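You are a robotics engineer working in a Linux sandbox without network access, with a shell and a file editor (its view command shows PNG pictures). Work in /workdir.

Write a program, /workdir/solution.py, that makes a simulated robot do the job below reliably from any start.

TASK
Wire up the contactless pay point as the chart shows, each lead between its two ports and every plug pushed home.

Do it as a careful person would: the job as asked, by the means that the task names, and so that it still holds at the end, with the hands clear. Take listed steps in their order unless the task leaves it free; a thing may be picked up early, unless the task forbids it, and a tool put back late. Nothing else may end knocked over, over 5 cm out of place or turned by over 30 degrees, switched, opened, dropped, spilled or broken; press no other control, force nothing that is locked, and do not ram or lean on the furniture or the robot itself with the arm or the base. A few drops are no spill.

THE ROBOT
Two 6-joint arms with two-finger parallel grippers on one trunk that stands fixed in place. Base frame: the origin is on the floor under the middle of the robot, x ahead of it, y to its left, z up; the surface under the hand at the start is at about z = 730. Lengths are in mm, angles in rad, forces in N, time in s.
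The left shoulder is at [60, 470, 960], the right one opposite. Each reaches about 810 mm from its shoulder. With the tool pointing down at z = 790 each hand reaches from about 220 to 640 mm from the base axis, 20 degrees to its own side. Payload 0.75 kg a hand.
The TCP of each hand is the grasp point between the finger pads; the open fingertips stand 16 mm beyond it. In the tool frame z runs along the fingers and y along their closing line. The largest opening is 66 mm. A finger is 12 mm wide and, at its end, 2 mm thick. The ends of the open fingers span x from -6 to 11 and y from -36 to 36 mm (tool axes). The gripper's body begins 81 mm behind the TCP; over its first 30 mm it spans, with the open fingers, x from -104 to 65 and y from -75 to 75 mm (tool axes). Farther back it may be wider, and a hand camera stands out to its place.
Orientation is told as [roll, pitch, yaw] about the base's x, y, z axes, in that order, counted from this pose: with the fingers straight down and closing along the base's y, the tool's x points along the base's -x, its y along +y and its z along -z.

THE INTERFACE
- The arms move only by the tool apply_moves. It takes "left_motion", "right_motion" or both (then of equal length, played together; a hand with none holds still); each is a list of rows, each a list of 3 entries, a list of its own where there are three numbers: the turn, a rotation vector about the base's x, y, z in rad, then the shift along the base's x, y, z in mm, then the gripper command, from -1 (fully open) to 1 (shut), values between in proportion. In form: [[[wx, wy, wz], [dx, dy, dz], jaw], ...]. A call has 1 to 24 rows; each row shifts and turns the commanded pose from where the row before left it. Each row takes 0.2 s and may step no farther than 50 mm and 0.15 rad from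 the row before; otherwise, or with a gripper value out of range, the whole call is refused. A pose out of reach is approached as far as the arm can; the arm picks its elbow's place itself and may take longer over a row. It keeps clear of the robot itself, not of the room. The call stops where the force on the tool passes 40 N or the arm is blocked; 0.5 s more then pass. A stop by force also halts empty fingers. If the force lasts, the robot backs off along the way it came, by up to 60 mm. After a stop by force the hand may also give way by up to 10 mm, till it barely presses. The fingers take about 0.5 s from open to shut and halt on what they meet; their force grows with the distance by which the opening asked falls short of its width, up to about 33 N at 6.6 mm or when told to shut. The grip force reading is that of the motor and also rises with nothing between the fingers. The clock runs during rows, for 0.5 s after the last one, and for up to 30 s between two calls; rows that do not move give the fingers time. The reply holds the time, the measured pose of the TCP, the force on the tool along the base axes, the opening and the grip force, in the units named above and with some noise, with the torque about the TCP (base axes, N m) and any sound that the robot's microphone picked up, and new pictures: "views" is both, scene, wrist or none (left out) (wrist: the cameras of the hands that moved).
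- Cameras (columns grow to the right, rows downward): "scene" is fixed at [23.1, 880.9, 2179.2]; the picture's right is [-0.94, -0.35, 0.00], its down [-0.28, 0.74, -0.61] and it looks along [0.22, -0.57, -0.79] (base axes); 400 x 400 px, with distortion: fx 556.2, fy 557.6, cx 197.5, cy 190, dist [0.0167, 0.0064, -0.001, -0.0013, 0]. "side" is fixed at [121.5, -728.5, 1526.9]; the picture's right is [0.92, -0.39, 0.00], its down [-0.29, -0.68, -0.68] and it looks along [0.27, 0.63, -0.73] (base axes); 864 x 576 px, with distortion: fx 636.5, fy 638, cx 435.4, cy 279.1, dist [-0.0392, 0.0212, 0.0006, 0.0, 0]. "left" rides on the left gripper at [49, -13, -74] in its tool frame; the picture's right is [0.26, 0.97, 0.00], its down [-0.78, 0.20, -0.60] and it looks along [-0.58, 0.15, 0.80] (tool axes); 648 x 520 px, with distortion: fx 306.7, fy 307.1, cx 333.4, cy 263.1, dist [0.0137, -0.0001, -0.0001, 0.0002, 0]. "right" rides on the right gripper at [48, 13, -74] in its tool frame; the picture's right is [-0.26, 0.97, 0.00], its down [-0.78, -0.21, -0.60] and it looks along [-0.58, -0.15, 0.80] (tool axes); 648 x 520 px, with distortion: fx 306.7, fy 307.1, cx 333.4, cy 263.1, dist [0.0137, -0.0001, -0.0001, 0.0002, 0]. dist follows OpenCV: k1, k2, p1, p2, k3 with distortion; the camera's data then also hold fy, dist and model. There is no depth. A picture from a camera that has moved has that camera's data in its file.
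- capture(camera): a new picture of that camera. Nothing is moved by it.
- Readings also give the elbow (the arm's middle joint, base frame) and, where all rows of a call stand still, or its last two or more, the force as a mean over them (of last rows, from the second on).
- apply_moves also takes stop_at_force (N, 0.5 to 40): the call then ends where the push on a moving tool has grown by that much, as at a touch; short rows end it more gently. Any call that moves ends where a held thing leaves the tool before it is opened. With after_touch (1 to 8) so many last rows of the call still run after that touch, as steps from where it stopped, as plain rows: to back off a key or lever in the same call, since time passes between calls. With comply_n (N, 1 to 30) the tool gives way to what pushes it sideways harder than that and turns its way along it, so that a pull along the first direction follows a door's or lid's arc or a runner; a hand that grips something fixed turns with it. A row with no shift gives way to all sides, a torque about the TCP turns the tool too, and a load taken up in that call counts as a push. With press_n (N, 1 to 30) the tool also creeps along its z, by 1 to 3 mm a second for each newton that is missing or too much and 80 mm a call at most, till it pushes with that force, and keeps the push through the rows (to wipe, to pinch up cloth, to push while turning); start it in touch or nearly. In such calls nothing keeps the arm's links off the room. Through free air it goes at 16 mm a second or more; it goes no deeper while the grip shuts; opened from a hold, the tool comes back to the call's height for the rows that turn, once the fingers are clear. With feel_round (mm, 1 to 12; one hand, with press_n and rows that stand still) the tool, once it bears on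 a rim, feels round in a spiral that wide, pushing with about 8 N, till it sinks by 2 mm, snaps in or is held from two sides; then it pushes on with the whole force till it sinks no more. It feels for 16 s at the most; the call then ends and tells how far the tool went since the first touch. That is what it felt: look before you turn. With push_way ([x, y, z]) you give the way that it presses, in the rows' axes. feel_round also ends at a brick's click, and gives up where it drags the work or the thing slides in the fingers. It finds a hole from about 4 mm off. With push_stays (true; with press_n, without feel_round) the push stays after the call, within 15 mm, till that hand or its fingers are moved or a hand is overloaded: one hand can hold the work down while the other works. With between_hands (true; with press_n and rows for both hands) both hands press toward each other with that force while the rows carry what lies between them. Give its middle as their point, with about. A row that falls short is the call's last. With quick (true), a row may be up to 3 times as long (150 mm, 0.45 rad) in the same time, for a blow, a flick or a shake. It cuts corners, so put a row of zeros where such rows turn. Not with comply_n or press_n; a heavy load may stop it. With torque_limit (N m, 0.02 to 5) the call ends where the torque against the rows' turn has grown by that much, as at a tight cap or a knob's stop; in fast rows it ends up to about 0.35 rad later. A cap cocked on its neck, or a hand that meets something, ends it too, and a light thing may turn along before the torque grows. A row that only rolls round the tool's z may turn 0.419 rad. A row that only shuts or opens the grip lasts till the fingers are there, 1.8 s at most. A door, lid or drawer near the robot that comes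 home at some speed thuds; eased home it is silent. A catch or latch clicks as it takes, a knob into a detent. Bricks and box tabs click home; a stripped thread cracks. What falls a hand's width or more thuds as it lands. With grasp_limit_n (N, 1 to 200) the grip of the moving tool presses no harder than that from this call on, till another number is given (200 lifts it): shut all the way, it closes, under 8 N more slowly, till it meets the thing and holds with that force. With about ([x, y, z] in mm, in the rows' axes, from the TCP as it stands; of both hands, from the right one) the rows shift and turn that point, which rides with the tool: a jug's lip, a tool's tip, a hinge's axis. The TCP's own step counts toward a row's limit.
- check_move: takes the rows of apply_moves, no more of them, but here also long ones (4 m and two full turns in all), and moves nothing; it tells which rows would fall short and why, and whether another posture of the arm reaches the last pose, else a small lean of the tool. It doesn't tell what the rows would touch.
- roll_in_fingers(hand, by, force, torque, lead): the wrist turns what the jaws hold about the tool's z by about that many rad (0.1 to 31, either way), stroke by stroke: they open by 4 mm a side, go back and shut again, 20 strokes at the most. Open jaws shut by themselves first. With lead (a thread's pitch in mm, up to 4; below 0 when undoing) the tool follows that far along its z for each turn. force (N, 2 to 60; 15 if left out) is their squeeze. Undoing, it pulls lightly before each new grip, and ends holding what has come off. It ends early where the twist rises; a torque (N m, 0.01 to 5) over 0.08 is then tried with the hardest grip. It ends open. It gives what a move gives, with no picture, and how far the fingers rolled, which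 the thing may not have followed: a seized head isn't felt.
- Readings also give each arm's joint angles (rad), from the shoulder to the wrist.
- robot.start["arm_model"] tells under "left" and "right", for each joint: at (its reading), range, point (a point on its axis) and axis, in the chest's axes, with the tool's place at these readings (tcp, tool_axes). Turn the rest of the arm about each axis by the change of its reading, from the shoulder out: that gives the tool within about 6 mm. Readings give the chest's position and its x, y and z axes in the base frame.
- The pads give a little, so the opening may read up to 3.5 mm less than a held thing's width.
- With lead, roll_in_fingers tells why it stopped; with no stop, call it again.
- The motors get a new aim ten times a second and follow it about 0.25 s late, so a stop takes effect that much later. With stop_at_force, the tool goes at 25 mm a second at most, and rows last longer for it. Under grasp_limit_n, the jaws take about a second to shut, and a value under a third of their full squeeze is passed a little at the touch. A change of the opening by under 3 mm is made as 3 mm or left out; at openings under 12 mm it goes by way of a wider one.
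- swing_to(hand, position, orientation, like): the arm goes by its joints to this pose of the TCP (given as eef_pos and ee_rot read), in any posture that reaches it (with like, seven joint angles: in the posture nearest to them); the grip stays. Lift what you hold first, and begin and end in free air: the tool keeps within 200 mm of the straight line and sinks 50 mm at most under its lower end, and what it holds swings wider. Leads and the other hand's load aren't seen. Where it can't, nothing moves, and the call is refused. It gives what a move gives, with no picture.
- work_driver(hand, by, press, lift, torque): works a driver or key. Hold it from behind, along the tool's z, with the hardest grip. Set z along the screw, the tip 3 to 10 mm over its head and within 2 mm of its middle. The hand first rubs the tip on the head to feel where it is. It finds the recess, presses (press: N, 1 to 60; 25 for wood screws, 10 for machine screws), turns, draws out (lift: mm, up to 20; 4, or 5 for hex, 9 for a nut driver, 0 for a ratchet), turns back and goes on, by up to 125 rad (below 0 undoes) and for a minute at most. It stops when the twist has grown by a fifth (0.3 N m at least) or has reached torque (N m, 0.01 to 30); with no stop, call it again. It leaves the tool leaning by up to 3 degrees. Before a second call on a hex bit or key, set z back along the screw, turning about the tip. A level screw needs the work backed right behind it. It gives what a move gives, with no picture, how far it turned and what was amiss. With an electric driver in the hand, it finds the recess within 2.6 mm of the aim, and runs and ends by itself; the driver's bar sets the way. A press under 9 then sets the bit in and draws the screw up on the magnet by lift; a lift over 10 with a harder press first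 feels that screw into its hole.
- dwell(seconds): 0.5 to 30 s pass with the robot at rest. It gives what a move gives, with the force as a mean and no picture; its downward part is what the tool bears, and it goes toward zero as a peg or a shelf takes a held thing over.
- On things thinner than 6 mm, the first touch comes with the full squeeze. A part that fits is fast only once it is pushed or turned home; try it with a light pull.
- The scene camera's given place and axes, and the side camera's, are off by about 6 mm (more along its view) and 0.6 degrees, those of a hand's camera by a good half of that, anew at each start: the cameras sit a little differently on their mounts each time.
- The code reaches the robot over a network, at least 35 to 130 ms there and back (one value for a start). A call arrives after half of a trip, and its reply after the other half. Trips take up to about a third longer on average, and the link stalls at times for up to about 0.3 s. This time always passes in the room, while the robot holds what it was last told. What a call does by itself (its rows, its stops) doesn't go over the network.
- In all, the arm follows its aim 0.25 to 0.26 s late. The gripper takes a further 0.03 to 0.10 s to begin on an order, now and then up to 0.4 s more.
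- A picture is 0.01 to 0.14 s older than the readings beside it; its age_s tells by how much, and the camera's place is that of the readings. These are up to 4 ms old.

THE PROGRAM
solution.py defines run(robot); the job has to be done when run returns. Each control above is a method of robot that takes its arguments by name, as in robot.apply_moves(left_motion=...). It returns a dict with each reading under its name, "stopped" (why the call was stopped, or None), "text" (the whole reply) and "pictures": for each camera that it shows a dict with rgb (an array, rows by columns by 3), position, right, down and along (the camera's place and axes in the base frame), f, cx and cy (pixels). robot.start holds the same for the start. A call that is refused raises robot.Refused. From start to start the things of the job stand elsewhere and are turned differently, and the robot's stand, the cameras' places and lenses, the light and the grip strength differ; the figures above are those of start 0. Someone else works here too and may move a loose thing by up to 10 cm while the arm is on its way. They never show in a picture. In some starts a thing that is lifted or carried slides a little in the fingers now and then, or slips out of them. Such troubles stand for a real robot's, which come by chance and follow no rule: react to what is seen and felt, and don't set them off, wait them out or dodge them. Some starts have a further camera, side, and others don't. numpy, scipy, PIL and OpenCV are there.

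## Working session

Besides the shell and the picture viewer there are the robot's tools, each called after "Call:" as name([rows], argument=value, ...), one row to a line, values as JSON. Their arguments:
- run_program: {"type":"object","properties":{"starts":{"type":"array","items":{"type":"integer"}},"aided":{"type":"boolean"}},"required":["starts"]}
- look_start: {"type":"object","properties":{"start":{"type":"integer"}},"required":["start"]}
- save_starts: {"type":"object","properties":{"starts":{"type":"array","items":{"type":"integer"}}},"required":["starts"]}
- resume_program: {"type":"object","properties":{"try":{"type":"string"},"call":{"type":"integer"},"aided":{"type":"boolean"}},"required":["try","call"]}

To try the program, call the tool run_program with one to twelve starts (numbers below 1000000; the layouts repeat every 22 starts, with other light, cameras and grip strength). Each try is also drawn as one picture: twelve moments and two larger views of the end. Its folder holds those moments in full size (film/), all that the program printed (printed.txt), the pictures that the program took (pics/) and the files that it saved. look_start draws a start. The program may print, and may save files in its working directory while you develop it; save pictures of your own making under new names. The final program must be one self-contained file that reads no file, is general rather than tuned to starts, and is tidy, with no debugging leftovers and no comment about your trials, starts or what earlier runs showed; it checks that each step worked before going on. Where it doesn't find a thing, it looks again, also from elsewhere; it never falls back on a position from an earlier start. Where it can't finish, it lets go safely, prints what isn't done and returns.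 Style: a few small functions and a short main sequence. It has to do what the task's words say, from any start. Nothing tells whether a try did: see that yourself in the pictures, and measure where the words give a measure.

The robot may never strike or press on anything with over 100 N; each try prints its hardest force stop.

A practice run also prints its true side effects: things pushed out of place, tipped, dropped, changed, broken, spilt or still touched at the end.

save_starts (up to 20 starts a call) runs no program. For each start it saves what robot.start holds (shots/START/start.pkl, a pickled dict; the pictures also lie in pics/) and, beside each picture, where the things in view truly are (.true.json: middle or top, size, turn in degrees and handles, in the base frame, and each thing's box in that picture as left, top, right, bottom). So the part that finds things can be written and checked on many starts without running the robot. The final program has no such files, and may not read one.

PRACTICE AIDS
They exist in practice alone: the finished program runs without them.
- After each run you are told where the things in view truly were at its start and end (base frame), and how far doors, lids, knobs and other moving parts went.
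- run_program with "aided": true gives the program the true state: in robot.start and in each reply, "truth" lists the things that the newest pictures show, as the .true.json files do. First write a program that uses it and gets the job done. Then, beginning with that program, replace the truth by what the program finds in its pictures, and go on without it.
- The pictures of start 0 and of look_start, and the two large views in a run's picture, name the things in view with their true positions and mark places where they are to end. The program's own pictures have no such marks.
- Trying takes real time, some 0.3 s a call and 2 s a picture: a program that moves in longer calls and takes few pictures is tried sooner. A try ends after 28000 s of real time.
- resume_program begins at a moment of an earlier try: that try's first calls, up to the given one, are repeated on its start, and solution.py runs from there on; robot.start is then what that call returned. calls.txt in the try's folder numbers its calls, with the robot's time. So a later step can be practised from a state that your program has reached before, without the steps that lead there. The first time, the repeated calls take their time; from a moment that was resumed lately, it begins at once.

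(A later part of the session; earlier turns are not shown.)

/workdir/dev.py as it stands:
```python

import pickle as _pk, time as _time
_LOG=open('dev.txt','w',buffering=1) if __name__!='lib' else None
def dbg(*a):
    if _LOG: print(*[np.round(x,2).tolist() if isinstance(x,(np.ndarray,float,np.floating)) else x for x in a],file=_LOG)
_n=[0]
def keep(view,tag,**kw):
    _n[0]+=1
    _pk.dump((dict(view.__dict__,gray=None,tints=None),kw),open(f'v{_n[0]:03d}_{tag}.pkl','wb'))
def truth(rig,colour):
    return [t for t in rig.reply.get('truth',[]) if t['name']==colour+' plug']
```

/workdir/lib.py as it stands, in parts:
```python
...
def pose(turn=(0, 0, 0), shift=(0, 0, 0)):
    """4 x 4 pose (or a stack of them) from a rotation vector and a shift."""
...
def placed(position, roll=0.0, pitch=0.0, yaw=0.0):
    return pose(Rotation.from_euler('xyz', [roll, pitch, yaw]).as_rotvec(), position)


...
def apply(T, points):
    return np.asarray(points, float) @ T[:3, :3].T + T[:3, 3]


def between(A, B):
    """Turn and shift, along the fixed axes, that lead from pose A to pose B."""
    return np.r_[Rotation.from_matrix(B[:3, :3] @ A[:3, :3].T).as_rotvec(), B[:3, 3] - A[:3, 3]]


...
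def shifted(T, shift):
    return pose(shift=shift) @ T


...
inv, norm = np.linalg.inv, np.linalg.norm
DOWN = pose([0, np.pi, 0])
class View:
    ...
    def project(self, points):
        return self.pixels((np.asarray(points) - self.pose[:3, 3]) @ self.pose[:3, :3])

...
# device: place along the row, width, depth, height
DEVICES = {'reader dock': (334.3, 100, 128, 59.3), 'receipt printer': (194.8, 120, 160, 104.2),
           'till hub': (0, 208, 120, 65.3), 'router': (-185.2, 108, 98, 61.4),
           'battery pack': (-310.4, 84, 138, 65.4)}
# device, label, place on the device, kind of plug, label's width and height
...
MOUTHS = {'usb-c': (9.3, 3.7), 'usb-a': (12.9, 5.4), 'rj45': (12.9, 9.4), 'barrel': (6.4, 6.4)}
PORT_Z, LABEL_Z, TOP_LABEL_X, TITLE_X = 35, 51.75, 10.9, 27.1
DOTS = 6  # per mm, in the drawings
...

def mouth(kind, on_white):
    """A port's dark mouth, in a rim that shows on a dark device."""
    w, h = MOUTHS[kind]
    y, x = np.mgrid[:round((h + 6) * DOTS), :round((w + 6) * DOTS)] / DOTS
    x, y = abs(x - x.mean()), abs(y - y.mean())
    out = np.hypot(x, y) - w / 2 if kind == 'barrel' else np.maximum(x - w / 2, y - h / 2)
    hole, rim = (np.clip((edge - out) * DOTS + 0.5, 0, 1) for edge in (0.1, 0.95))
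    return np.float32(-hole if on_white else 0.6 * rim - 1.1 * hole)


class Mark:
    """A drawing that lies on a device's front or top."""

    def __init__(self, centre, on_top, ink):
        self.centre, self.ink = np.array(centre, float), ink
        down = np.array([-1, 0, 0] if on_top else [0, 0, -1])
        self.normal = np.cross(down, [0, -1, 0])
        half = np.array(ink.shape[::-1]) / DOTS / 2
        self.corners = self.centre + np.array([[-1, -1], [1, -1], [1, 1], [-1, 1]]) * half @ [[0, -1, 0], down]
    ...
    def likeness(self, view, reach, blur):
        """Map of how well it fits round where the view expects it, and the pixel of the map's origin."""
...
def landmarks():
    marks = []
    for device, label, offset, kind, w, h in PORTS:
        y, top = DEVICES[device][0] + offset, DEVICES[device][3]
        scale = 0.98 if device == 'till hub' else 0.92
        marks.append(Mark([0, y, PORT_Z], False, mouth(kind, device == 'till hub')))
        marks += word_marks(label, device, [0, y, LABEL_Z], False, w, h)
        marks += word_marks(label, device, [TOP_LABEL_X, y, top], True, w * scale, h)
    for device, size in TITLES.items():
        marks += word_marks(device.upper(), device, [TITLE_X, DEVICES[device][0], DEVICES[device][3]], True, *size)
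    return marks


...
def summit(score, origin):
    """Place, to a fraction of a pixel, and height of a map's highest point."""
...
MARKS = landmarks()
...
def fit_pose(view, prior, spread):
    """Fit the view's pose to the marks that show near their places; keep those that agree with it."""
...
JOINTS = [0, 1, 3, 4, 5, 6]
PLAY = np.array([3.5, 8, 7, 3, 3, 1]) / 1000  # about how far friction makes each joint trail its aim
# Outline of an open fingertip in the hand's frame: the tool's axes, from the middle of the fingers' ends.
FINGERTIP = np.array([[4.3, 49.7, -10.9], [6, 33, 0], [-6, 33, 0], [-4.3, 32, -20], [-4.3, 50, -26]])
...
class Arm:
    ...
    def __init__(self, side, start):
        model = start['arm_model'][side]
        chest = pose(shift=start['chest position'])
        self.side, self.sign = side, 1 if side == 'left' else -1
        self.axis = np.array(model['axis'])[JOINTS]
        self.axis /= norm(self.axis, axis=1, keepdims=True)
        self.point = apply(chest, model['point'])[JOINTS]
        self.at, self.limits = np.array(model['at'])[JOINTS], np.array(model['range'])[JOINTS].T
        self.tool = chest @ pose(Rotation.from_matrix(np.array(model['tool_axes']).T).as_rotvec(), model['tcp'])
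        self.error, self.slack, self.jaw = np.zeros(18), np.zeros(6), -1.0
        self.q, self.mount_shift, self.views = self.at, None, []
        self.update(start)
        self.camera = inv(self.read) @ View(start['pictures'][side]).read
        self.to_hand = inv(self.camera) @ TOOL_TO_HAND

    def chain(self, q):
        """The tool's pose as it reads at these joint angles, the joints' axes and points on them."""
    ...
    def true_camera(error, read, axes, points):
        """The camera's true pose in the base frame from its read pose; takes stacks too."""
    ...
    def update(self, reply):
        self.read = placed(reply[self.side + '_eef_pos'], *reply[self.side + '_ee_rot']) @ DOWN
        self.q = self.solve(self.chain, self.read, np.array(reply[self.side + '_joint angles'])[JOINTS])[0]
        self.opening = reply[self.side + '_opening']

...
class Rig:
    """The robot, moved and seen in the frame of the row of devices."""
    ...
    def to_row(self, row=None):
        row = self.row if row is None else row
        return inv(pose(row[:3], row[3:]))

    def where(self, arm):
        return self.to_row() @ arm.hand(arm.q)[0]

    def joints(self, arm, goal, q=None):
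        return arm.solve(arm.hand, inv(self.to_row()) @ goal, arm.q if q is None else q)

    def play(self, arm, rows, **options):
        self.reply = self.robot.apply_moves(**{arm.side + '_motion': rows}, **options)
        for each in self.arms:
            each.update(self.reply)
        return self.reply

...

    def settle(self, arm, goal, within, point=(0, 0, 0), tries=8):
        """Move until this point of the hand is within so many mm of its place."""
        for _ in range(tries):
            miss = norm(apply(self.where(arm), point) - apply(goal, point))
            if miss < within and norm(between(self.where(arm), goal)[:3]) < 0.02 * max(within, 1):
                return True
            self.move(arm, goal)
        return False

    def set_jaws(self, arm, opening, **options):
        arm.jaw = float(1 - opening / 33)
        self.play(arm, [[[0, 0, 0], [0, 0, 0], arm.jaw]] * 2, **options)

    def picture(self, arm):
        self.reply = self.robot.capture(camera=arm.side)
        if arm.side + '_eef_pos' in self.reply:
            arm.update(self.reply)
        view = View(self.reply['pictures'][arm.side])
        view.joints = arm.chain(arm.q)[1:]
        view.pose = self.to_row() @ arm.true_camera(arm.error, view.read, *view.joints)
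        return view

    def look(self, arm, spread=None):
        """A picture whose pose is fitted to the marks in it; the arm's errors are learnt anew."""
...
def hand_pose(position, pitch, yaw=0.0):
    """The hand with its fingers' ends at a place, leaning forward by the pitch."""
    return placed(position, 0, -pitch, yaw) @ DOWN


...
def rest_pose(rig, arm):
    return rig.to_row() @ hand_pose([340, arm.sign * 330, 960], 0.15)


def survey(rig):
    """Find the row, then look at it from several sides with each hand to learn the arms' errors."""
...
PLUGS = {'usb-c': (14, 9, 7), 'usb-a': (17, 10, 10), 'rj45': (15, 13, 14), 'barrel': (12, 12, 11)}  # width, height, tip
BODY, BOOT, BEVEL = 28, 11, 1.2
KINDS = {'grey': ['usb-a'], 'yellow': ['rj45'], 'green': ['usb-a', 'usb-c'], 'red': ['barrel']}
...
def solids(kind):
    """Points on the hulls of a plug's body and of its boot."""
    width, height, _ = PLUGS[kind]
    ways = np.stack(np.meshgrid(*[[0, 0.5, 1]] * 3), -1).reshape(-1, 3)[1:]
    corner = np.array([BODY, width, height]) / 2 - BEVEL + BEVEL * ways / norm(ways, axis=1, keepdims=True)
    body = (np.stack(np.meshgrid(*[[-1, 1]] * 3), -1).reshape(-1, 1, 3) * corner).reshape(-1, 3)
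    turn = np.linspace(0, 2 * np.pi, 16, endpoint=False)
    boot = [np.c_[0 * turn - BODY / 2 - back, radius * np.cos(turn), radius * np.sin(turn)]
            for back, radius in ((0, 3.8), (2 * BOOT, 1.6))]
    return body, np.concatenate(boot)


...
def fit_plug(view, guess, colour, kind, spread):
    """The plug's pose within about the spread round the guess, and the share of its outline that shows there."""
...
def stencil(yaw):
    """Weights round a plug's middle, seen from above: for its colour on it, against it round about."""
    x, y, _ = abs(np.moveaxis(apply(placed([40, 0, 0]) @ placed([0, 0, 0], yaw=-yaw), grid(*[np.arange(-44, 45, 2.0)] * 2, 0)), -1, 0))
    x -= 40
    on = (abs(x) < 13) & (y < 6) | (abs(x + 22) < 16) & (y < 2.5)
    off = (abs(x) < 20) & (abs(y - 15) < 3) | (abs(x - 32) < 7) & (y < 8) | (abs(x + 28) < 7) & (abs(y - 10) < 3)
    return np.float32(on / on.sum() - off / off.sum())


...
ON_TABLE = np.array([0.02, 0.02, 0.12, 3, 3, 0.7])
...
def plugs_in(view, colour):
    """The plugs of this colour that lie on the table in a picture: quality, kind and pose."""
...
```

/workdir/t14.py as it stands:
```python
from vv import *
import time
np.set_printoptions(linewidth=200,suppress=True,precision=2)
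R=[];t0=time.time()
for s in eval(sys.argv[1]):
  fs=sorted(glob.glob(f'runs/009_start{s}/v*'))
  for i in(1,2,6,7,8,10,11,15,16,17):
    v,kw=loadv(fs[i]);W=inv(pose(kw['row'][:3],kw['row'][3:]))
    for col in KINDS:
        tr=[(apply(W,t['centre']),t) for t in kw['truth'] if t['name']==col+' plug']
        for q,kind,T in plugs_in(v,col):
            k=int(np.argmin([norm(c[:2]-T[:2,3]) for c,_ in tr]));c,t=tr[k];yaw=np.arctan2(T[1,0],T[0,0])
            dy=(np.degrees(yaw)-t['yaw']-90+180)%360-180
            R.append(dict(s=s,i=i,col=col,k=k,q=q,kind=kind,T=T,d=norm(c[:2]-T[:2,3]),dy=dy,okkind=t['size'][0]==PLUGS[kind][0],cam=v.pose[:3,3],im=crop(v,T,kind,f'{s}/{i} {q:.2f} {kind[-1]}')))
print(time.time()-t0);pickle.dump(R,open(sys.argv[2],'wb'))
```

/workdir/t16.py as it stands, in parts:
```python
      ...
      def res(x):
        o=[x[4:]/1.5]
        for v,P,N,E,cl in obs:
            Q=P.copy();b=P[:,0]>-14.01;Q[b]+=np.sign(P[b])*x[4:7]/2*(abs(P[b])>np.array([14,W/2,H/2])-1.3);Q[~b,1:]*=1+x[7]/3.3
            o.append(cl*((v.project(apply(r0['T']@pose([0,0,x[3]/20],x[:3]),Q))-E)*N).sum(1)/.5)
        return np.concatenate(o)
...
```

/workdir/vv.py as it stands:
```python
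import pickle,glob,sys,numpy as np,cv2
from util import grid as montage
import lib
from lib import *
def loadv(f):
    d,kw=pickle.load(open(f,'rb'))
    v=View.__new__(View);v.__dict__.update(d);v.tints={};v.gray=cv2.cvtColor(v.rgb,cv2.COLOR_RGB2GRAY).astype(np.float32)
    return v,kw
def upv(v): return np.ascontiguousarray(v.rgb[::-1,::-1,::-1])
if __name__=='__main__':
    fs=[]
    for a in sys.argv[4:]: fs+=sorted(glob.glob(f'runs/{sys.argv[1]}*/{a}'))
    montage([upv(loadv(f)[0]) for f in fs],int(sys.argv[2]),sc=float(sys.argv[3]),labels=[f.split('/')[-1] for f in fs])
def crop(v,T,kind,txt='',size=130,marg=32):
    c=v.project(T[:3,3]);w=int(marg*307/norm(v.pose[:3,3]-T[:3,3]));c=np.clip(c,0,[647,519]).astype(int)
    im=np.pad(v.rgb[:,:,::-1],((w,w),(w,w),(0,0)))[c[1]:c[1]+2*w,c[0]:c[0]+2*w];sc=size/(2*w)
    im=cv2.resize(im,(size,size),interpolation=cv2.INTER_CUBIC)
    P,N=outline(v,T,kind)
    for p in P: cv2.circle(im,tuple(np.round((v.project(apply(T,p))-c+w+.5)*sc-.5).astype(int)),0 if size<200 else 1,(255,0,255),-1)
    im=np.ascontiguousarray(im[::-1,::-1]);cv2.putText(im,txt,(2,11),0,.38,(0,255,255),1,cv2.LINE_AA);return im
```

```bash
cd /workdir; python - <<'E'
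s=open('src/f_plugs.py').read()
s=s.replace("BODY, BOOT, BEVEL = 28, 11, 1.2","BODY, BOOT, BEVEL = 29.8, 9, 1.4").replace("((0, 3.8), (2 * BOOT, 1.6))","((0, 4.1), (2 * BOOT, 1.9))")
s=s.replace("on = (abs(x) < 13) & (y < 6)","on = (abs(x) < 14) & (y < 6)")
open('src/f_plugs.py','w').write(s)
s=open('src/c_marks.py').read()
s=s.replace("(334.3, 100, 128, 59.3)","(334.7, 100, 128, 60.4)").replace("104.2)","105.3)").replace("65.3)","66.3)").replace("61.4)","62.3)").replace("(-310.4, 84, 138, 65.4)","(-310.5, 84, 138, 66.3)")
s=s.replace("PORT_Z, LABEL_Z, TOP_LABEL_X, TITLE_X = 35, 51.75, 10.9, 27.1","PORT_Z, LABEL_Z, TOP_LABEL_X, TITLE_X = 36.1, 52.8, 11.05, 27.1")
s=s.replace("Mark([0, y, PORT_Z], False, mouth(kind, device == 'till hub'))","Mark([-0.4, y, PORT_Z], False, mouth(kind, device))")
a=s.index("def mouth");b=s.index("class Mark")
s=s[:a]+'''def mouth(kind, device):
    """A port's dark mouth, in a rim that shows on a dark device."""
    w, h = MOUTHS[kind]
    y, x = np.mgrid[:round((h + 6) * DOTS), :round((w + 6) * DOTS)] / DOTS
    x, y = abs(x - x.mean()), abs(y - y.mean())
    out = np.hypot(x, y) - w / 2 if kind == 'barrel' else np.maximum(x - w / 2, y - h / 2)
    hole, rim = (np.clip((edge - out) * DOTS + 0.5, 0, 1) for edge in (0.1, 0.75))
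    shine, depth = {'till hub': (0, 1), 'receipt printer': (0.8, 0.7), 'router': (1, 0.3)}.get(device, (1, 0.03))
    return np.float32(shine * (rim - hole) - depth * hole)


'''+s[b:]
open('src/c_marks.py','w').write(s)
s=open('vv.py').read()
s=s.replace("    return v,kw\n","    if '/007' in f or '/009' in f:\n        v.pose=shifted(v.pose,[0,0,1.1])\n        if 'hand' in kw: kw['hand']=shifted(kw['hand'],[0,0,1.1])\n    return v,kw\n")
open('vv.py','w').write(s)
E
sed -i 's/-14.01/-BODY\/2-.01/; s/np.array(\[14,W/np.array([BODY\/2,W/; s/-1.3);/-1.5);/' t16.py
cat > t17.py <<'E'
from vv import *
np.set_printoptions(linewidth=200,suppress=True,precision=2)
ims=[]
for b,col,kind in((0,'green','usb-c'),(10,'grey','usb-a'),(20,'red','barrel'),(30,'yellow','rj45')):
    V=[loadv(glob.glob(f'runs/007*/v{b+n:03d}*')[0]) for n in range(1,10)]
    kw=V[0][1];T=placed([*kw['c'][:2],PLUGS[kind][1]/2],yaw=kw['yaw'])
    for n,(v,kw) in enumerate(V):
        if n==0: q,k,T=min(plugs_in(v,col),key=lambda r:norm((r[2]-T)[:3,3]))
        elif n<3: T,q=fit_plug(v,T,col,kind,ON_TABLE)
        else:
            T,q=fit_plug(v,kw['hand']@inh,col,kind,np.array([.02,.05,.03,2,2,2]) )
        if n>=2: inh=inv(kw['hand'])@T
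        X=DOWN@inh if n>=2 else T
        print(col,n,round(q,2),X[:3,3],np.degrees(Rotation.from_matrix(X[:3,:3]).as_euler('xyz')),end=' | ' if n%2==0 else '\n')
        if n not in(4,6): ims.append(crop(v,T,kind,f'{n} {q:.2f}',220,24))
    print()
montage(ims,7)
for f in sorted(glob.glob('runs/009_start[0-5]/v005*')+glob.glob('runs/009_start[0-5]/v014*')+glob.glob('runs/009_start[0-5]/v013*')+glob.glob('runs/009_start[0-5]/v004*')):
    v,kw=loadv(f);print(f[-16:-9],[(round(float(summit(*fit)[1]),2),(summit(*fit)[0]-v.project(m.centre)).round(1).tolist()) for m in MARKS if m.centre[2]<40 and abs(m.centre[1]-v.pose[1,3])<40 and (fit:=m.likeness(v,4,.9))],end=' ')
E
cat src/*.py > lib.py; export OMP_NUM_THREADS=1; python t14.py 'range(0,11,2)' tmp/a.pkl & python t14.py 'range(1,11,2)' tmp/b.pkl; wait; python t15.py; python t16.py & python t17.py; wait
```

```text
51.57775521278381
59.85641813278198
grey 126 [0.   0.26 0.54 0.97] bad [0.39 0.35 0.35 0.34 0.34 0.32 0.28 0.27] 179 best 22 [0.61 0.67 0.85 0.86] yaw sd 0.56 dz -0.33
yellow 120 [0.11 0.24 0.58 0.99] bad [0.42 0.41 0.4  0.35 0.35 0.34 0.34 0.3 ] 54 best 22 [0.15 0.4  0.73 0.78] yaw sd 1.12 dz -0.18
green 75 [0.08 0.4  0.96 1.  ] bad [0.89 0.52 0.39 0.35 0.33 0.32 0.27 0.27] 27 best 22 [0.79 0.9  0.92 0.93] yaw sd 0.84 dz -0.11
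red 65 [0.16 0.54 0.95 1.  ] bad [0.44 0.42 0.41 0.41 0.39 0.38 0.38 0.37] 44 best 22 [0.77 0.91 0.96 0.97] yaw sd 0.8 dz -0.0
green 0 1.0 [-72.52 375.15   4.25] [ 0.37  0.17 14.15] | green 1 1.0 [-70.75 375.07   3.24] [ 1.72  0.32 14.3 ]
green 2 0.92 [-3.58  1.92  1.03] [ 1.78 16.48 -0.96] | green 3 0.78 [-2.82  0.88  0.89] [ 1.19 15.9  -1.65]
green 4 0.89 [-3.49  1.24  1.64] [ 0.77 16.71 -1.21] | green 5 0.83 [-2.87  0.89  0.34] [ 1.11 16.36 -0.5 ]
green 6 0.74 [-2.67  1.11  0.06] [ 1.21 15.94 -0.8 ] | green 7 0.7 [-2.33  1.33 -0.39] [ 1.2  16.95 -0.73]
green 8 0.38 [-2.88  1.23 -1.84] [ 1.22 15.54 -1.03] | 
grey 0 0.46 [-85.56 149.18   4.44] [  0.6    0.2  -18.27] | grey 1 0.9 [-87.45 150.23   4.51] [  0.15  -0.01 -18.34]
grey 2 0.81 [-6.63 -1.66  2.69] [ 0.69 28.08  0.58] | grey 3 0.67 [-7.15 -0.07  5.18] [-0.09 27.46 -0.19]
grey 4 0.75 [-6.12  0.57  3.66] [-0.03 23.01 -1.25] | grey 5 0.64 [-6.82  0.86  2.33] [ 0.84 31.06  1.09]
grey 6 0.59 [-6.21  1.05  2.14] [ 0.09 31.6   0.69] | grey 7 0.52 [-6.84  1.17  1.93] [-0.54 31.76  0.42]
grey 8 0.24 [-12.43  -1.31  -0.7 ] [ 0.52 29.9   2.22] | 
red 0 0.93 [-133.24 -336.06    5.42] [0.35 0.15 0.56] | red 1 0.79 [-130.85 -335.32    4.58] [0.82 0.12 0.49]
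red 2 0.87 [ 4.23  5.97 -0.72] [ 0.3  16.99  0.54] | red 3 0.6 [ 5.45 -0.76 -1.6 ] [-0.67 16.68 -0.38]
red 4 0.77 [ 4.71 -0.85 -1.34] [-1.11 14.86 -0.55] | red 5 0.73 [ 4.2  -0.79 -1.  ] [-0.84 16.17 -1.03]
red 6 0.62 [ 4.62 -0.2  -0.88] [-0.71 16.59 -0.88] | red 7 0.51 [ 4.46 -0.93 -0.59] [-0.88 16.73 -0.97]
red 8 0.24 [ 5.69 -0.64 -1.24] [-1.12 17.06 -0.95] | 
yellow 0 0.4 [-111.72 -168.5     6.24] [ 0.64  0.41 -5.77] | yellow 1 0.74 [-111.28 -167.96    5.68] [ 0.26  1.01 -7.03]
yellow 2 0.78 [-1.56  2.65  3.25] [ 0.7  29.84 -0.26] | yellow 3 0.77 [-2.45 -0.3   3.07] [ 0.27 30.22 -0.94]
yellow 4 0.72 [-2.76 -0.59  2.5 ] [-0.04 29.33 -1.2 ] | yellow 5 0.82 [-2.05 -0.61  1.72] [-0.11 28.73 -1.61]
yellow 6 0.82 [-2.04 -0.48  1.22] [ 0.12 28.92 -1.34] | yellow 7 0.73 [-2.26 -0.87  0.83] [ 0.45 28.64 -0.88]
yellow 8 0.69 [-1.44 -0.33  1.02] [ 0.46 27.15 -0.06] | 
t0/v004 [(0.92, [0.0, 0.5])] t0/v005 [(0.91, [-0.2, 0.9])] 0/v013_ [(0.88, [0.1, 0.8])] 0/v014_ [(0.9, [1.0, 0.3])] t1/v004 [(0.94, [0.2, 0.5])] t1/v005 [(0.84, [-0.2, 0.6])] 1/v013_ [(0.86, [-0.8, 0.7])] 1/v014_ [(0.86, [0.7, 0.1])] t2/v004 [(0.97, [0.4, 0.8])] t2/v005 [(0.92, [-0.4, 0.2])] 2/v013_ [(0.8, [-0.5, 0.7])] 2/v014_ [(0.83, [0.7, 0.2])] t3/v004 [(0.96, [2.3, 2.8])] t3/v005 [(0.93, [-0.3, 1.9])] 3/v013_ [(0.78, [-0.0, 1.7])] 3/v014_ [(0.72, [1.5, 1.3])] t4/v004 [(0.97, [0.1, -0.0])] t4/v005 [(0.85, [-0.1, 0.6])] 4/v013_ [(0.88, [0.1, 0.7])] 4/v014_ [(0.93, [0.1, 0.1])] t5/v004 [(0.96, [0.1, 0.3])] t5/v005 [(0.88, [-0.3, 0.3])] 5/v013_ [(0.88, [-0.2, 0.1])] 5/v014_ [(0.89, [0.4, 0.3])] ('grey', 'usb-a') 12 dz,dL,dW,dH,dboot [ 0.08 -0.42 -0.27 -0.65 -0.21] [0.81 0.31 0.21 1.22 0.07]
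('yellow', 'rj45') 15 dz,dL,dW,dH,dboot [-0.35  0.13 -0.35 -0.26 -0.06] [0.54 0.64 0.27 0.83 0.15]
('green', 'usb-c') 8 dz,dL,dW,dH,dboot [-0.3  -0.03 -0.22 -0.11  0.12] [0.67 0.21 0.28 1.03 0.21]
('green', 'usb-a') 8 dz,dL,dW,dH,dboot [-0.52 -0.04 -0.34  0.03  0.12] [0.53 0.31 0.32 1.11 0.26]
('red', 'barrel') 16 dz,dL,dW,dH,dboot [-0.88  0.03 -0.17  0.63  0.32] [0.67 0.21 0.18 0.67 0.17]
```

View /workdir/tmp/m1.png

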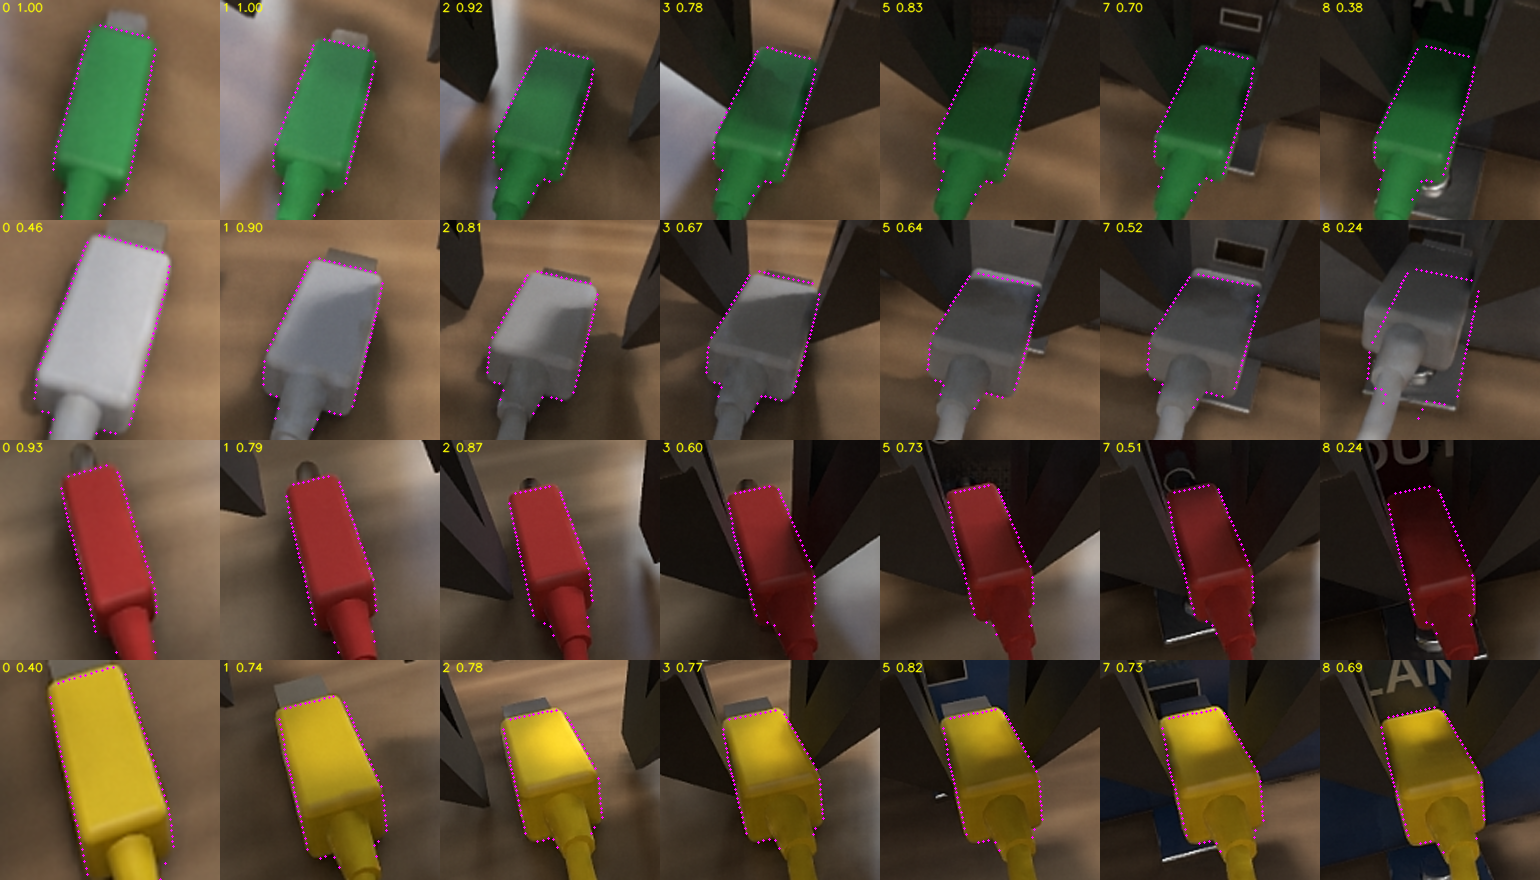

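```bash
cd /workdir; python - <<'E'
s=open('src/d_arm.py').read()
s=s.replace("PLAY = np.array([3.5, 8, 7, 3, 3, 1]) / 1000  # about how far friction makes each joint trail its aim\n",
"PLAY = np.array([3, 11, 5.5, 3, 3, 2]) / 1000  # about how far friction makes each joint trail its aim\nSTIFFNESS = np.array([110, 110, 160, 50, 50, 20]) * 1000.0  # of the joints, N mm / rad\n")
s=s.replace("self.error, self.slack, self.jaw = np.zeros(18), np.zeros(6), -1.0","self.error, self.slack, self.play, self.jaw = np.zeros(18), np.zeros(6), PLAY, -1.0")
s=s.replace("        self.update(start)\n","        self.update(start)\n        self.aim = self.q\n")
a=s.index("    def play(self, arm, rows");b=s.index("    def settle")
s=s[:a]+'''    def command(self, arm, aim, speed=35, rest=2):
        """Lead the arm's command straight to these joint angles. False if the robot stopped on the way."""
        step = between(arm.chain(arm.aim)[0], arm.chain(aim)[0])
        n = int(np.ceil(max(norm(step[:3]) / 0.11, norm(step[3:]) / speed, 1)))
        rows = [[list(step[:3] / n), list(step[3:] / n), arm.jaw]] * n + [[[0, 0, 0], [0, 0, 0], arm.jaw]] * rest
        for i in range(0, len(rows), 24):
            self.reply = self.robot.apply_moves(**{arm.side + '_motion': rows[i:i + 24]})
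            for each in self.arms:
                each.update(self.reply)
            if self.reply['stopped']:
                arm.aim, arm.slack = arm.q, np.zeros(6)
                return False
        arm.aim = aim
        return True

    def move(self, arm, goal, speed=35):
        """One straight move of the hand, with the aim set ahead by the joints' friction."""
        before = arm.q
        turn = self.joints(arm, goal)[0] - before
        ahead = np.where(abs(turn) > 0.0012, np.sign(turn) * arm.play, arm.slack)
        turned_back = ahead * arm.slack < 0
        step = turn + ahead - arm.slack
        if not self.command(arm, arm.aim + step, speed):
            return False
        if abs(turn).max() < 0.06:
            short = (before + turn - arm.q) * np.sign(turn)
            arm.play = np.clip(arm.play + 0.2 * turned_back * short, 0.3 * PLAY, 2 * PLAY)
        arm.slack = np.clip(arm.slack + step - (arm.q - before), -arm.play, arm.play)
        return True

'''+s[b:]
a=s.index("    def set_jaws");b=s.index("    def picture")
s=s[:a]+'''    def set_jaws(self, arm, opening):
        arm.jaw = float(1 - opening / 33)
        self.command(arm, arm.aim)

'''+s[b:]
open('src/d_arm.py','w').write(s)
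s=open('src/f_plugs.py').read()
s=s.replace("np.array([BODY, width, height]) / 2 - BEVEL","np.array([BODY, width - 0.3, height - 0.2]) / 2 - BEVEL").replace("nan=0.5","nan=0.75")
open('src/f_plugs.py','w').write(s)
E
cat > src/g_handle.py <<'E'
# ---------------------------------------------------------------- taking plugs

PITCHES = [0.4, 0.33, 0.47, 0.26, 0.54, 0.6, 0.2, 0.66]  # of the hand, best first
CARRY_Z, CARRY_X = 58, -85
STEADY = np.array([0.015, 0.02, 0.015, 0.8, 1.0, 0.6])  # a plug's place in the fingers just after the grip
SLID = np.array([0.015, 0.15, 0.02, 4, 0.7, 4])


class Plug:
    def __init__(self, colour, kind, place):
        self.colour, self.kind, self.place = colour, kind, place
        self.width, self.height, self.tip = PLUGS[kind]
        self.held = None  # its pose in the hand

    def grip(self, pitch, along=3):
        """The hand's pose on the plug, its lower corners just above the table."""
        return hand_pose([along, 0, 0.8 + 6 * np.sin(pitch) - self.height / 2], pitch)


def flat(place):
    return placed(place[:3, 3], yaw=np.arctan2(place[1, 0], place[0, 0]))


def before_port(y, gap):
    """A plug's pose in line with a port, with this gap between its body and the device."""
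    return placed([-BODY / 2 - gap, y, PORT_Z])


def in_reach(rig, arm, goals):
    for goal in goals:
        q, short = rig.joints(arm, goal, arm.at)
        if short > 0.5 or min((q - arm.limits[0]).min(), (arm.limits[1] - q).min()) < 0.045 or q[4] < 0.3:
            return False
    return True


def ways(rig, plug, source, target):
    """The arms and pitches with which the plug can be taken at one place and set at another."""
    for pitch in PITCHES:
        for arm in sorted(rig.arms, key=lambda a: -a.sign * (target[1, 3] + rig.row[4])):
            if in_reach(rig, arm, [place @ plug.grip(pitch) for place in (target, flat(source))]):
                yield arm, pitch


def pick_up(rig, arm, plug, pitch):
    rig.set_jaws(arm, 66)
    rig.move(arm, shifted(flat(plug.place) @ pose(shift=[-35, 0, 0]) @ plug.grip(pitch), [0, 0, 65]))
    view = rig.look(arm)
    found = [f for f in plugs_in(view, plug.colour) if f[0] > 0.5]
    quality, kind, plug.place = min(found, key=lambda f: norm((f[2] - plug.place)[:2, 3]))
    keep(view, 'hover', place=plug.place, kind=kind, colour=plug.colour, q=quality)
    rig.set_jaws(arm, plug.width + 18)
    rig.settle(arm, shifted(flat(plug.place) @ plug.grip(pitch), [0, 0, 22]), 2)
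    view = rig.look(arm)
    plug.place, quality = fit_plug(view, plug.place, plug.colour, plug.kind, ON_TABLE * [1, 1, 0.4, 1, 1, 1])
    keep(view, 'near', place=plug.place, kind=kind, colour=plug.colour, q=quality)
    grip = flat(plug.place) @ plug.grip(pitch)
    rig.move(arm, shifted(grip, [0, 0, 6]))
    ok = rig.settle(arm, grip, 1.2)
    rig.set_jaws(arm, 0)
    along, _, up = (inv(rig.where(arm) @ inv(plug.grip(pitch))) @ plug.place)[:3, 3]
    plug.held = inv(plug.grip(pitch)) @ pose(shift=[along, 0, up])
    dbg('grip', plug.colour, ok, along, up, arm.opening, plug.width, arm.play * 1000)
    lifted = flat(plug.place)
    lifted[[0, 2], 3] = min(lifted[0, 3], CARRY_X), CARRY_Z
    rig.move(arm, lifted @ inv(plug.held))
    view = rig.look(arm)
    hand = view.pose @ arm.to_hand
    place, quality = fit_plug(view, hand @ plug.held, plug.colour, plug.kind, STEADY)
    keep(view, 'lifted', place=place, kind=kind, colour=plug.colour, q=quality)
    dbg('held', quality, between(hand @ plug.held, place) * [57, 57, 57, 1, 1, 1])
    plug.held = inv(hand) @ place


def watch_held(view, arm, plug):
    """Follow the plug if it has slid in the fingers. Gives the share of its outline that shows."""
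    hand = view.pose @ arm.to_hand
    same, slid = (fit_plug(view, hand @ plug.held, plug.colour, plug.kind, s) for s in (STEADY / 10, SLID))
    dbg('watch', same[1], slid[1], between(same[0], slid[0]) * [57, 57, 57, 1, 1, 1], len(view.points))
    if slid[1] > max(same[1] + 0.15, 0.45):
        plug.held = inv(hand) @ slid[0]
    keep(view, 'watch', place=hand @ plug.held, kind=plug.kind, colour=plug.colour, q=max(same[1], slid[1]))
    return max(same[1], slid[1])


def loose_plugs(views, colour):
    found = sorted((f for view in views for f in plugs_in(view, colour) if f[0] > 0.5), key=lambda f: -f[0])
    kept = []
    for _, kind, place in found:
        if all(norm((place - plug.place)[:2, 3]) > 25 for plug in kept):
            kept.append(Plug(colour, kind, place))
    return kept


E
cat > exp.py <<'E'
def run(robot):
    rig=Rig(robot);survey(rig);dbg('row',rig.row);log=[]
    views=[v for a in rig.arms for v in a.views[-3:]]
    for a in rig.arms:
        for v in a.views: v.pose=rig.to_row()@a.true_camera(a.error,v.read,*v.joints)
        dbg([round(float(np.sqrt(np.mean((v.project(v.points)-v.spots)**2))),2) for v in a.views if len(v.points)])
    for colour,pick,py in (('grey',max,194.8),('green',max,334.7),('yellow',min,-185.2),('red',min,-310.5)):
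        plug=pick(loose_plugs(views,colour)[:2],key=lambda p:p.place[1,3])
        if colour=='green': plug=Plug(colour,'usb-c',plug.place)
        w=next(ways(rig,plug,plug.place,before_port(py,-5)),None)
        if not w: dbg('no way',colour);continue
        arm,pitch=w;dbg('=====',colour,arm.side,pitch)
        pick_up(rig,arm,plug,pitch)
        rig.move(arm,placed([CARRY_X,py,CARRY_Z])@inv(plug.held))
        for gap in(45,18):
            rig.move(arm,before_port(py,gap+plug.tip)@inv(plug.held));watch_held(rig.look(arm),arm,plug)
        nose=apply(plug.held,[BODY/2+plug.tip,0,0])
        def note(tag):
            r=rig.reply;T=rig.where(arm)@plug.held;p=apply(rig.where(arm),nose)-[0,py,PORT_Z];heard=[l for l in r['text'].split('\n') if l.startswith('heard')]
            log.append(dict(side=arm.side,colour=colour,tag=tag,aim=arm.aim,q=arm.q,f=r.get(arm.side+'_mean force'),f1=r[arm.side+'_ft_force'],t=r[arm.side+'_ft_torque'],chain=arm.chain(arm.q),p=p))
            dbg(tag,p,between(np.eye(4),T)[:3]*57,r.get(arm.side+'_mean force'),heard,r['stopped'])
            return bool(heard)
        for off in([0,3.5],[0,2],[0,0]):
            ok=rig.settle(arm,shifted(before_port(py,10+plug.tip),[0,*off])@inv(plug.held),1,nose)
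            ok=rig.settle(arm,shifted(before_port(py,4+plug.tip),[0,*off])@inv(plug.held),.6,nose);note(f'off{off} {ok}')
            watch_held(rig.look(arm),arm,plug)
            rig.move(arm,shifted(before_port(py,1.5+plug.tip),[0,*off])@inv(plug.held));note('1.5')
            lag=arm.aim-arm.q
            rig.move(arm,shifted(before_port(py,-4+plug.tip),[0,*off])@inv(plug.held));note('-4')
            snapped=False
            for F in(4,8,12,16,20,24,28):
                T,axes,points=arm.hand(arm.q);push=np.cross(axes,apply(T,nose)-points)@inv(rig.to_row())[:3,0]*F/STIFFNESS
                rig.command(arm,arm.q+lag+push);snapped=note(f'F{F}')
                if snapped or rig.reply['stopped']: break
            rig.command(arm,arm.q+lag);note('relax')
            view=rig.picture(arm);prior=view.pose;fit_pose(view,prior,np.repeat([.02,3],3));dbg('contact view',between(prior,view.pose)*[57,57,57,1,1,1]);watch_held(view,arm,plug)
            if snapped: break
        dbg([ (t['centre'],t['tilt'],t['foot_top_z']) for t in truth(rig,colour)])
        rig.set_jaws(arm,plug.width+12);note('open');rig.move(arm,shifted(rig.where(arm),[-12,0,45]));rig.set_jaws(arm,66)
        rig.move(arm,hand_pose([-90,py,80],pitch));keep(rig.look(arm),'after',place=before_port(py,0),kind=plug.kind,colour=colour,q=0)
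        rig.move(arm,rest_pose(rig,arm))
        _pk.dump(log,open('log.pkl','wb'))
E
cat src/*.py dev.py exp.py > solution.py; cat src/*.py > lib.py
```

```text
(no output)
```

Call:
run_program(starts=[3,7], aided=true)

```text
start 3: the program ran to its end; ended at 294 s after 255 calls; force stops 6, the hardest at 52 N; side effects: none; picture: runs/010_start3/film.png
truly, at the start (base frame, mm): green lead middle [365.0, 186.0, 732.0]; green plug middle [462.0, 271.0, 734.0], turned -75.0 degrees; green plug middle [492.0, 159.0, 735.0], turned -75.0 degrees; grey lead middle [325.0, 25.0, 732.0]; grey plug middle [455.0, 44.0, 735.0], turned -108.0 degrees; grey plug middle [418.0, -66.0, 735.0], turned -108.0 degrees; yellow lead middle [318.0, -204.0, 733.0]; yellow plug middle [442.0, -158.0, 736.0], turned -96.0 degrees; yellow plug middle [430.0, -273.0, 736.0], turned -96.0 degrees; red lead middle [289.0, -384.0, 733.0]; red plug middle [405.0, -325.0, 736.0], turned -89.0 degrees; red plug middle [406.0, -441.0, 736.0], turned -89.0 degrees; column middle [405.0, -585.0, 743.0], turned -90.0 degrees; bell foot middle [490.0, -625.0, 738.0], turned -90.0 degrees; sea disc middle [400.0, -665.0, 736.0], turned -90.0 degrees
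truly, at the end (base frame, mm): green lead middle [387.0, 185.0, 732.0]; green plug middle [508.0, 210.0, 734.0], turned -103.0 degrees; green plug middle [492.0, 159.0, 735.0], turned -75.0 degrees; grey lead middle [361.0, 65.0, 734.0]; grey plug middle [504.0, 86.0, 737.0], turned -106.0 degrees; grey plug middle [421.0, -65.0, 735.0], turned -127.0 degrees; yellow lead middle [371.0, -240.0, 741.0]; yellow plug middle [442.0, -158.0, 736.0], turned -90.0 degrees; yellow plug middle [526.0, -289.0, 767.0], turned -92.0 degrees; red lead middle [289.0, -384.0, 733.0]; red plug middle [405.0, -325.0, 736.0], turned -89.0 degrees; red plug middle [406.0, -441.0, 736.0], turned -89.0 degrees; column middle [405.0, -585.0, 743.0], turned -90.0 degrees; bell foot middle [490.0, -625.0, 738.0], turned -90.0 degrees; sea disc middle [400.0, -665.0, 736.0], turned -90.0 degrees

start 7: the program ran to its end; ended at 465 s after 384 calls; force stops 8, the hardest at 55 N; side effects: none; picture: runs/010_start7/film.png
truly, at the start (base frame, mm): green lead middle [299.0, 365.0, 732.0]; green plug middle [416.0, 420.0, 734.0], turned -92.0 degrees; green plug middle [413.0, 304.0, 735.0], turned -92.0 degrees; grey lead middle [295.0, -19.0, 732.0]; grey plug middle [375.0, 87.0, 735.0], turned -62.0 degrees; grey plug middle [424.0, -18.0, 735.0], turned -67.0 degrees; yellow lead middle [294.0, -33.0, 734.0]; yellow plug middle [403.0, 40.0, 736.0], turned -81.0 degrees; yellow plug middle [421.0, -75.0, 736.0], turned -83.0 degrees; red lead middle [304.0, -317.0, 733.0]; red plug middle [371.0, -205.0, 736.0], turned -57.0 degrees; red plug middle [434.0, -302.0, 736.0], turned -57.0 degrees; wiring chart middle [742.0, 40.0, 903.0], turned -92.0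 degrees
truly, at the end (base frame, mm): green lead middle [324.0, 358.0, 733.0]; green plug middle [456.0, 365.0, 736.0], turned -110.0 degrees; green plug middle [414.0, 303.0, 735.0], turned -87.0 degrees; grey lead middle [337.0, 120.0, 733.0]; grey plug middle [459.0, 236.0, 739.0], turned -68.0 degrees; grey plug middle [426.0, -13.0, 735.0], turned -116.0 degrees; yellow lead middle [329.0, -74.0, 741.0]; yellow plug middle [405.0, 39.0, 737.0], turned -74.0 degrees; yellow plug middle [476.0, -139.0, 766.0], turned -91.0 degrees; red lead middle [317.0, -268.0, 741.0]; red plug middle [370.0, -203.0, 736.0], turned -81.0 degrees; red plug middle [475.0, -265.0, 767.0], turned -90.0 degrees; column middle [355.0, -435.0, 743.0], turned -90.0 degrees; bell foot middle [440.0, -475.0, 738.0], turned -90.0 degrees; sea disc middle [350.0, -515.0, 736.0], turned -90.0 degrees; boat hull middle [260.0, -572.0, 743.0], turned -90.0 degrees
```

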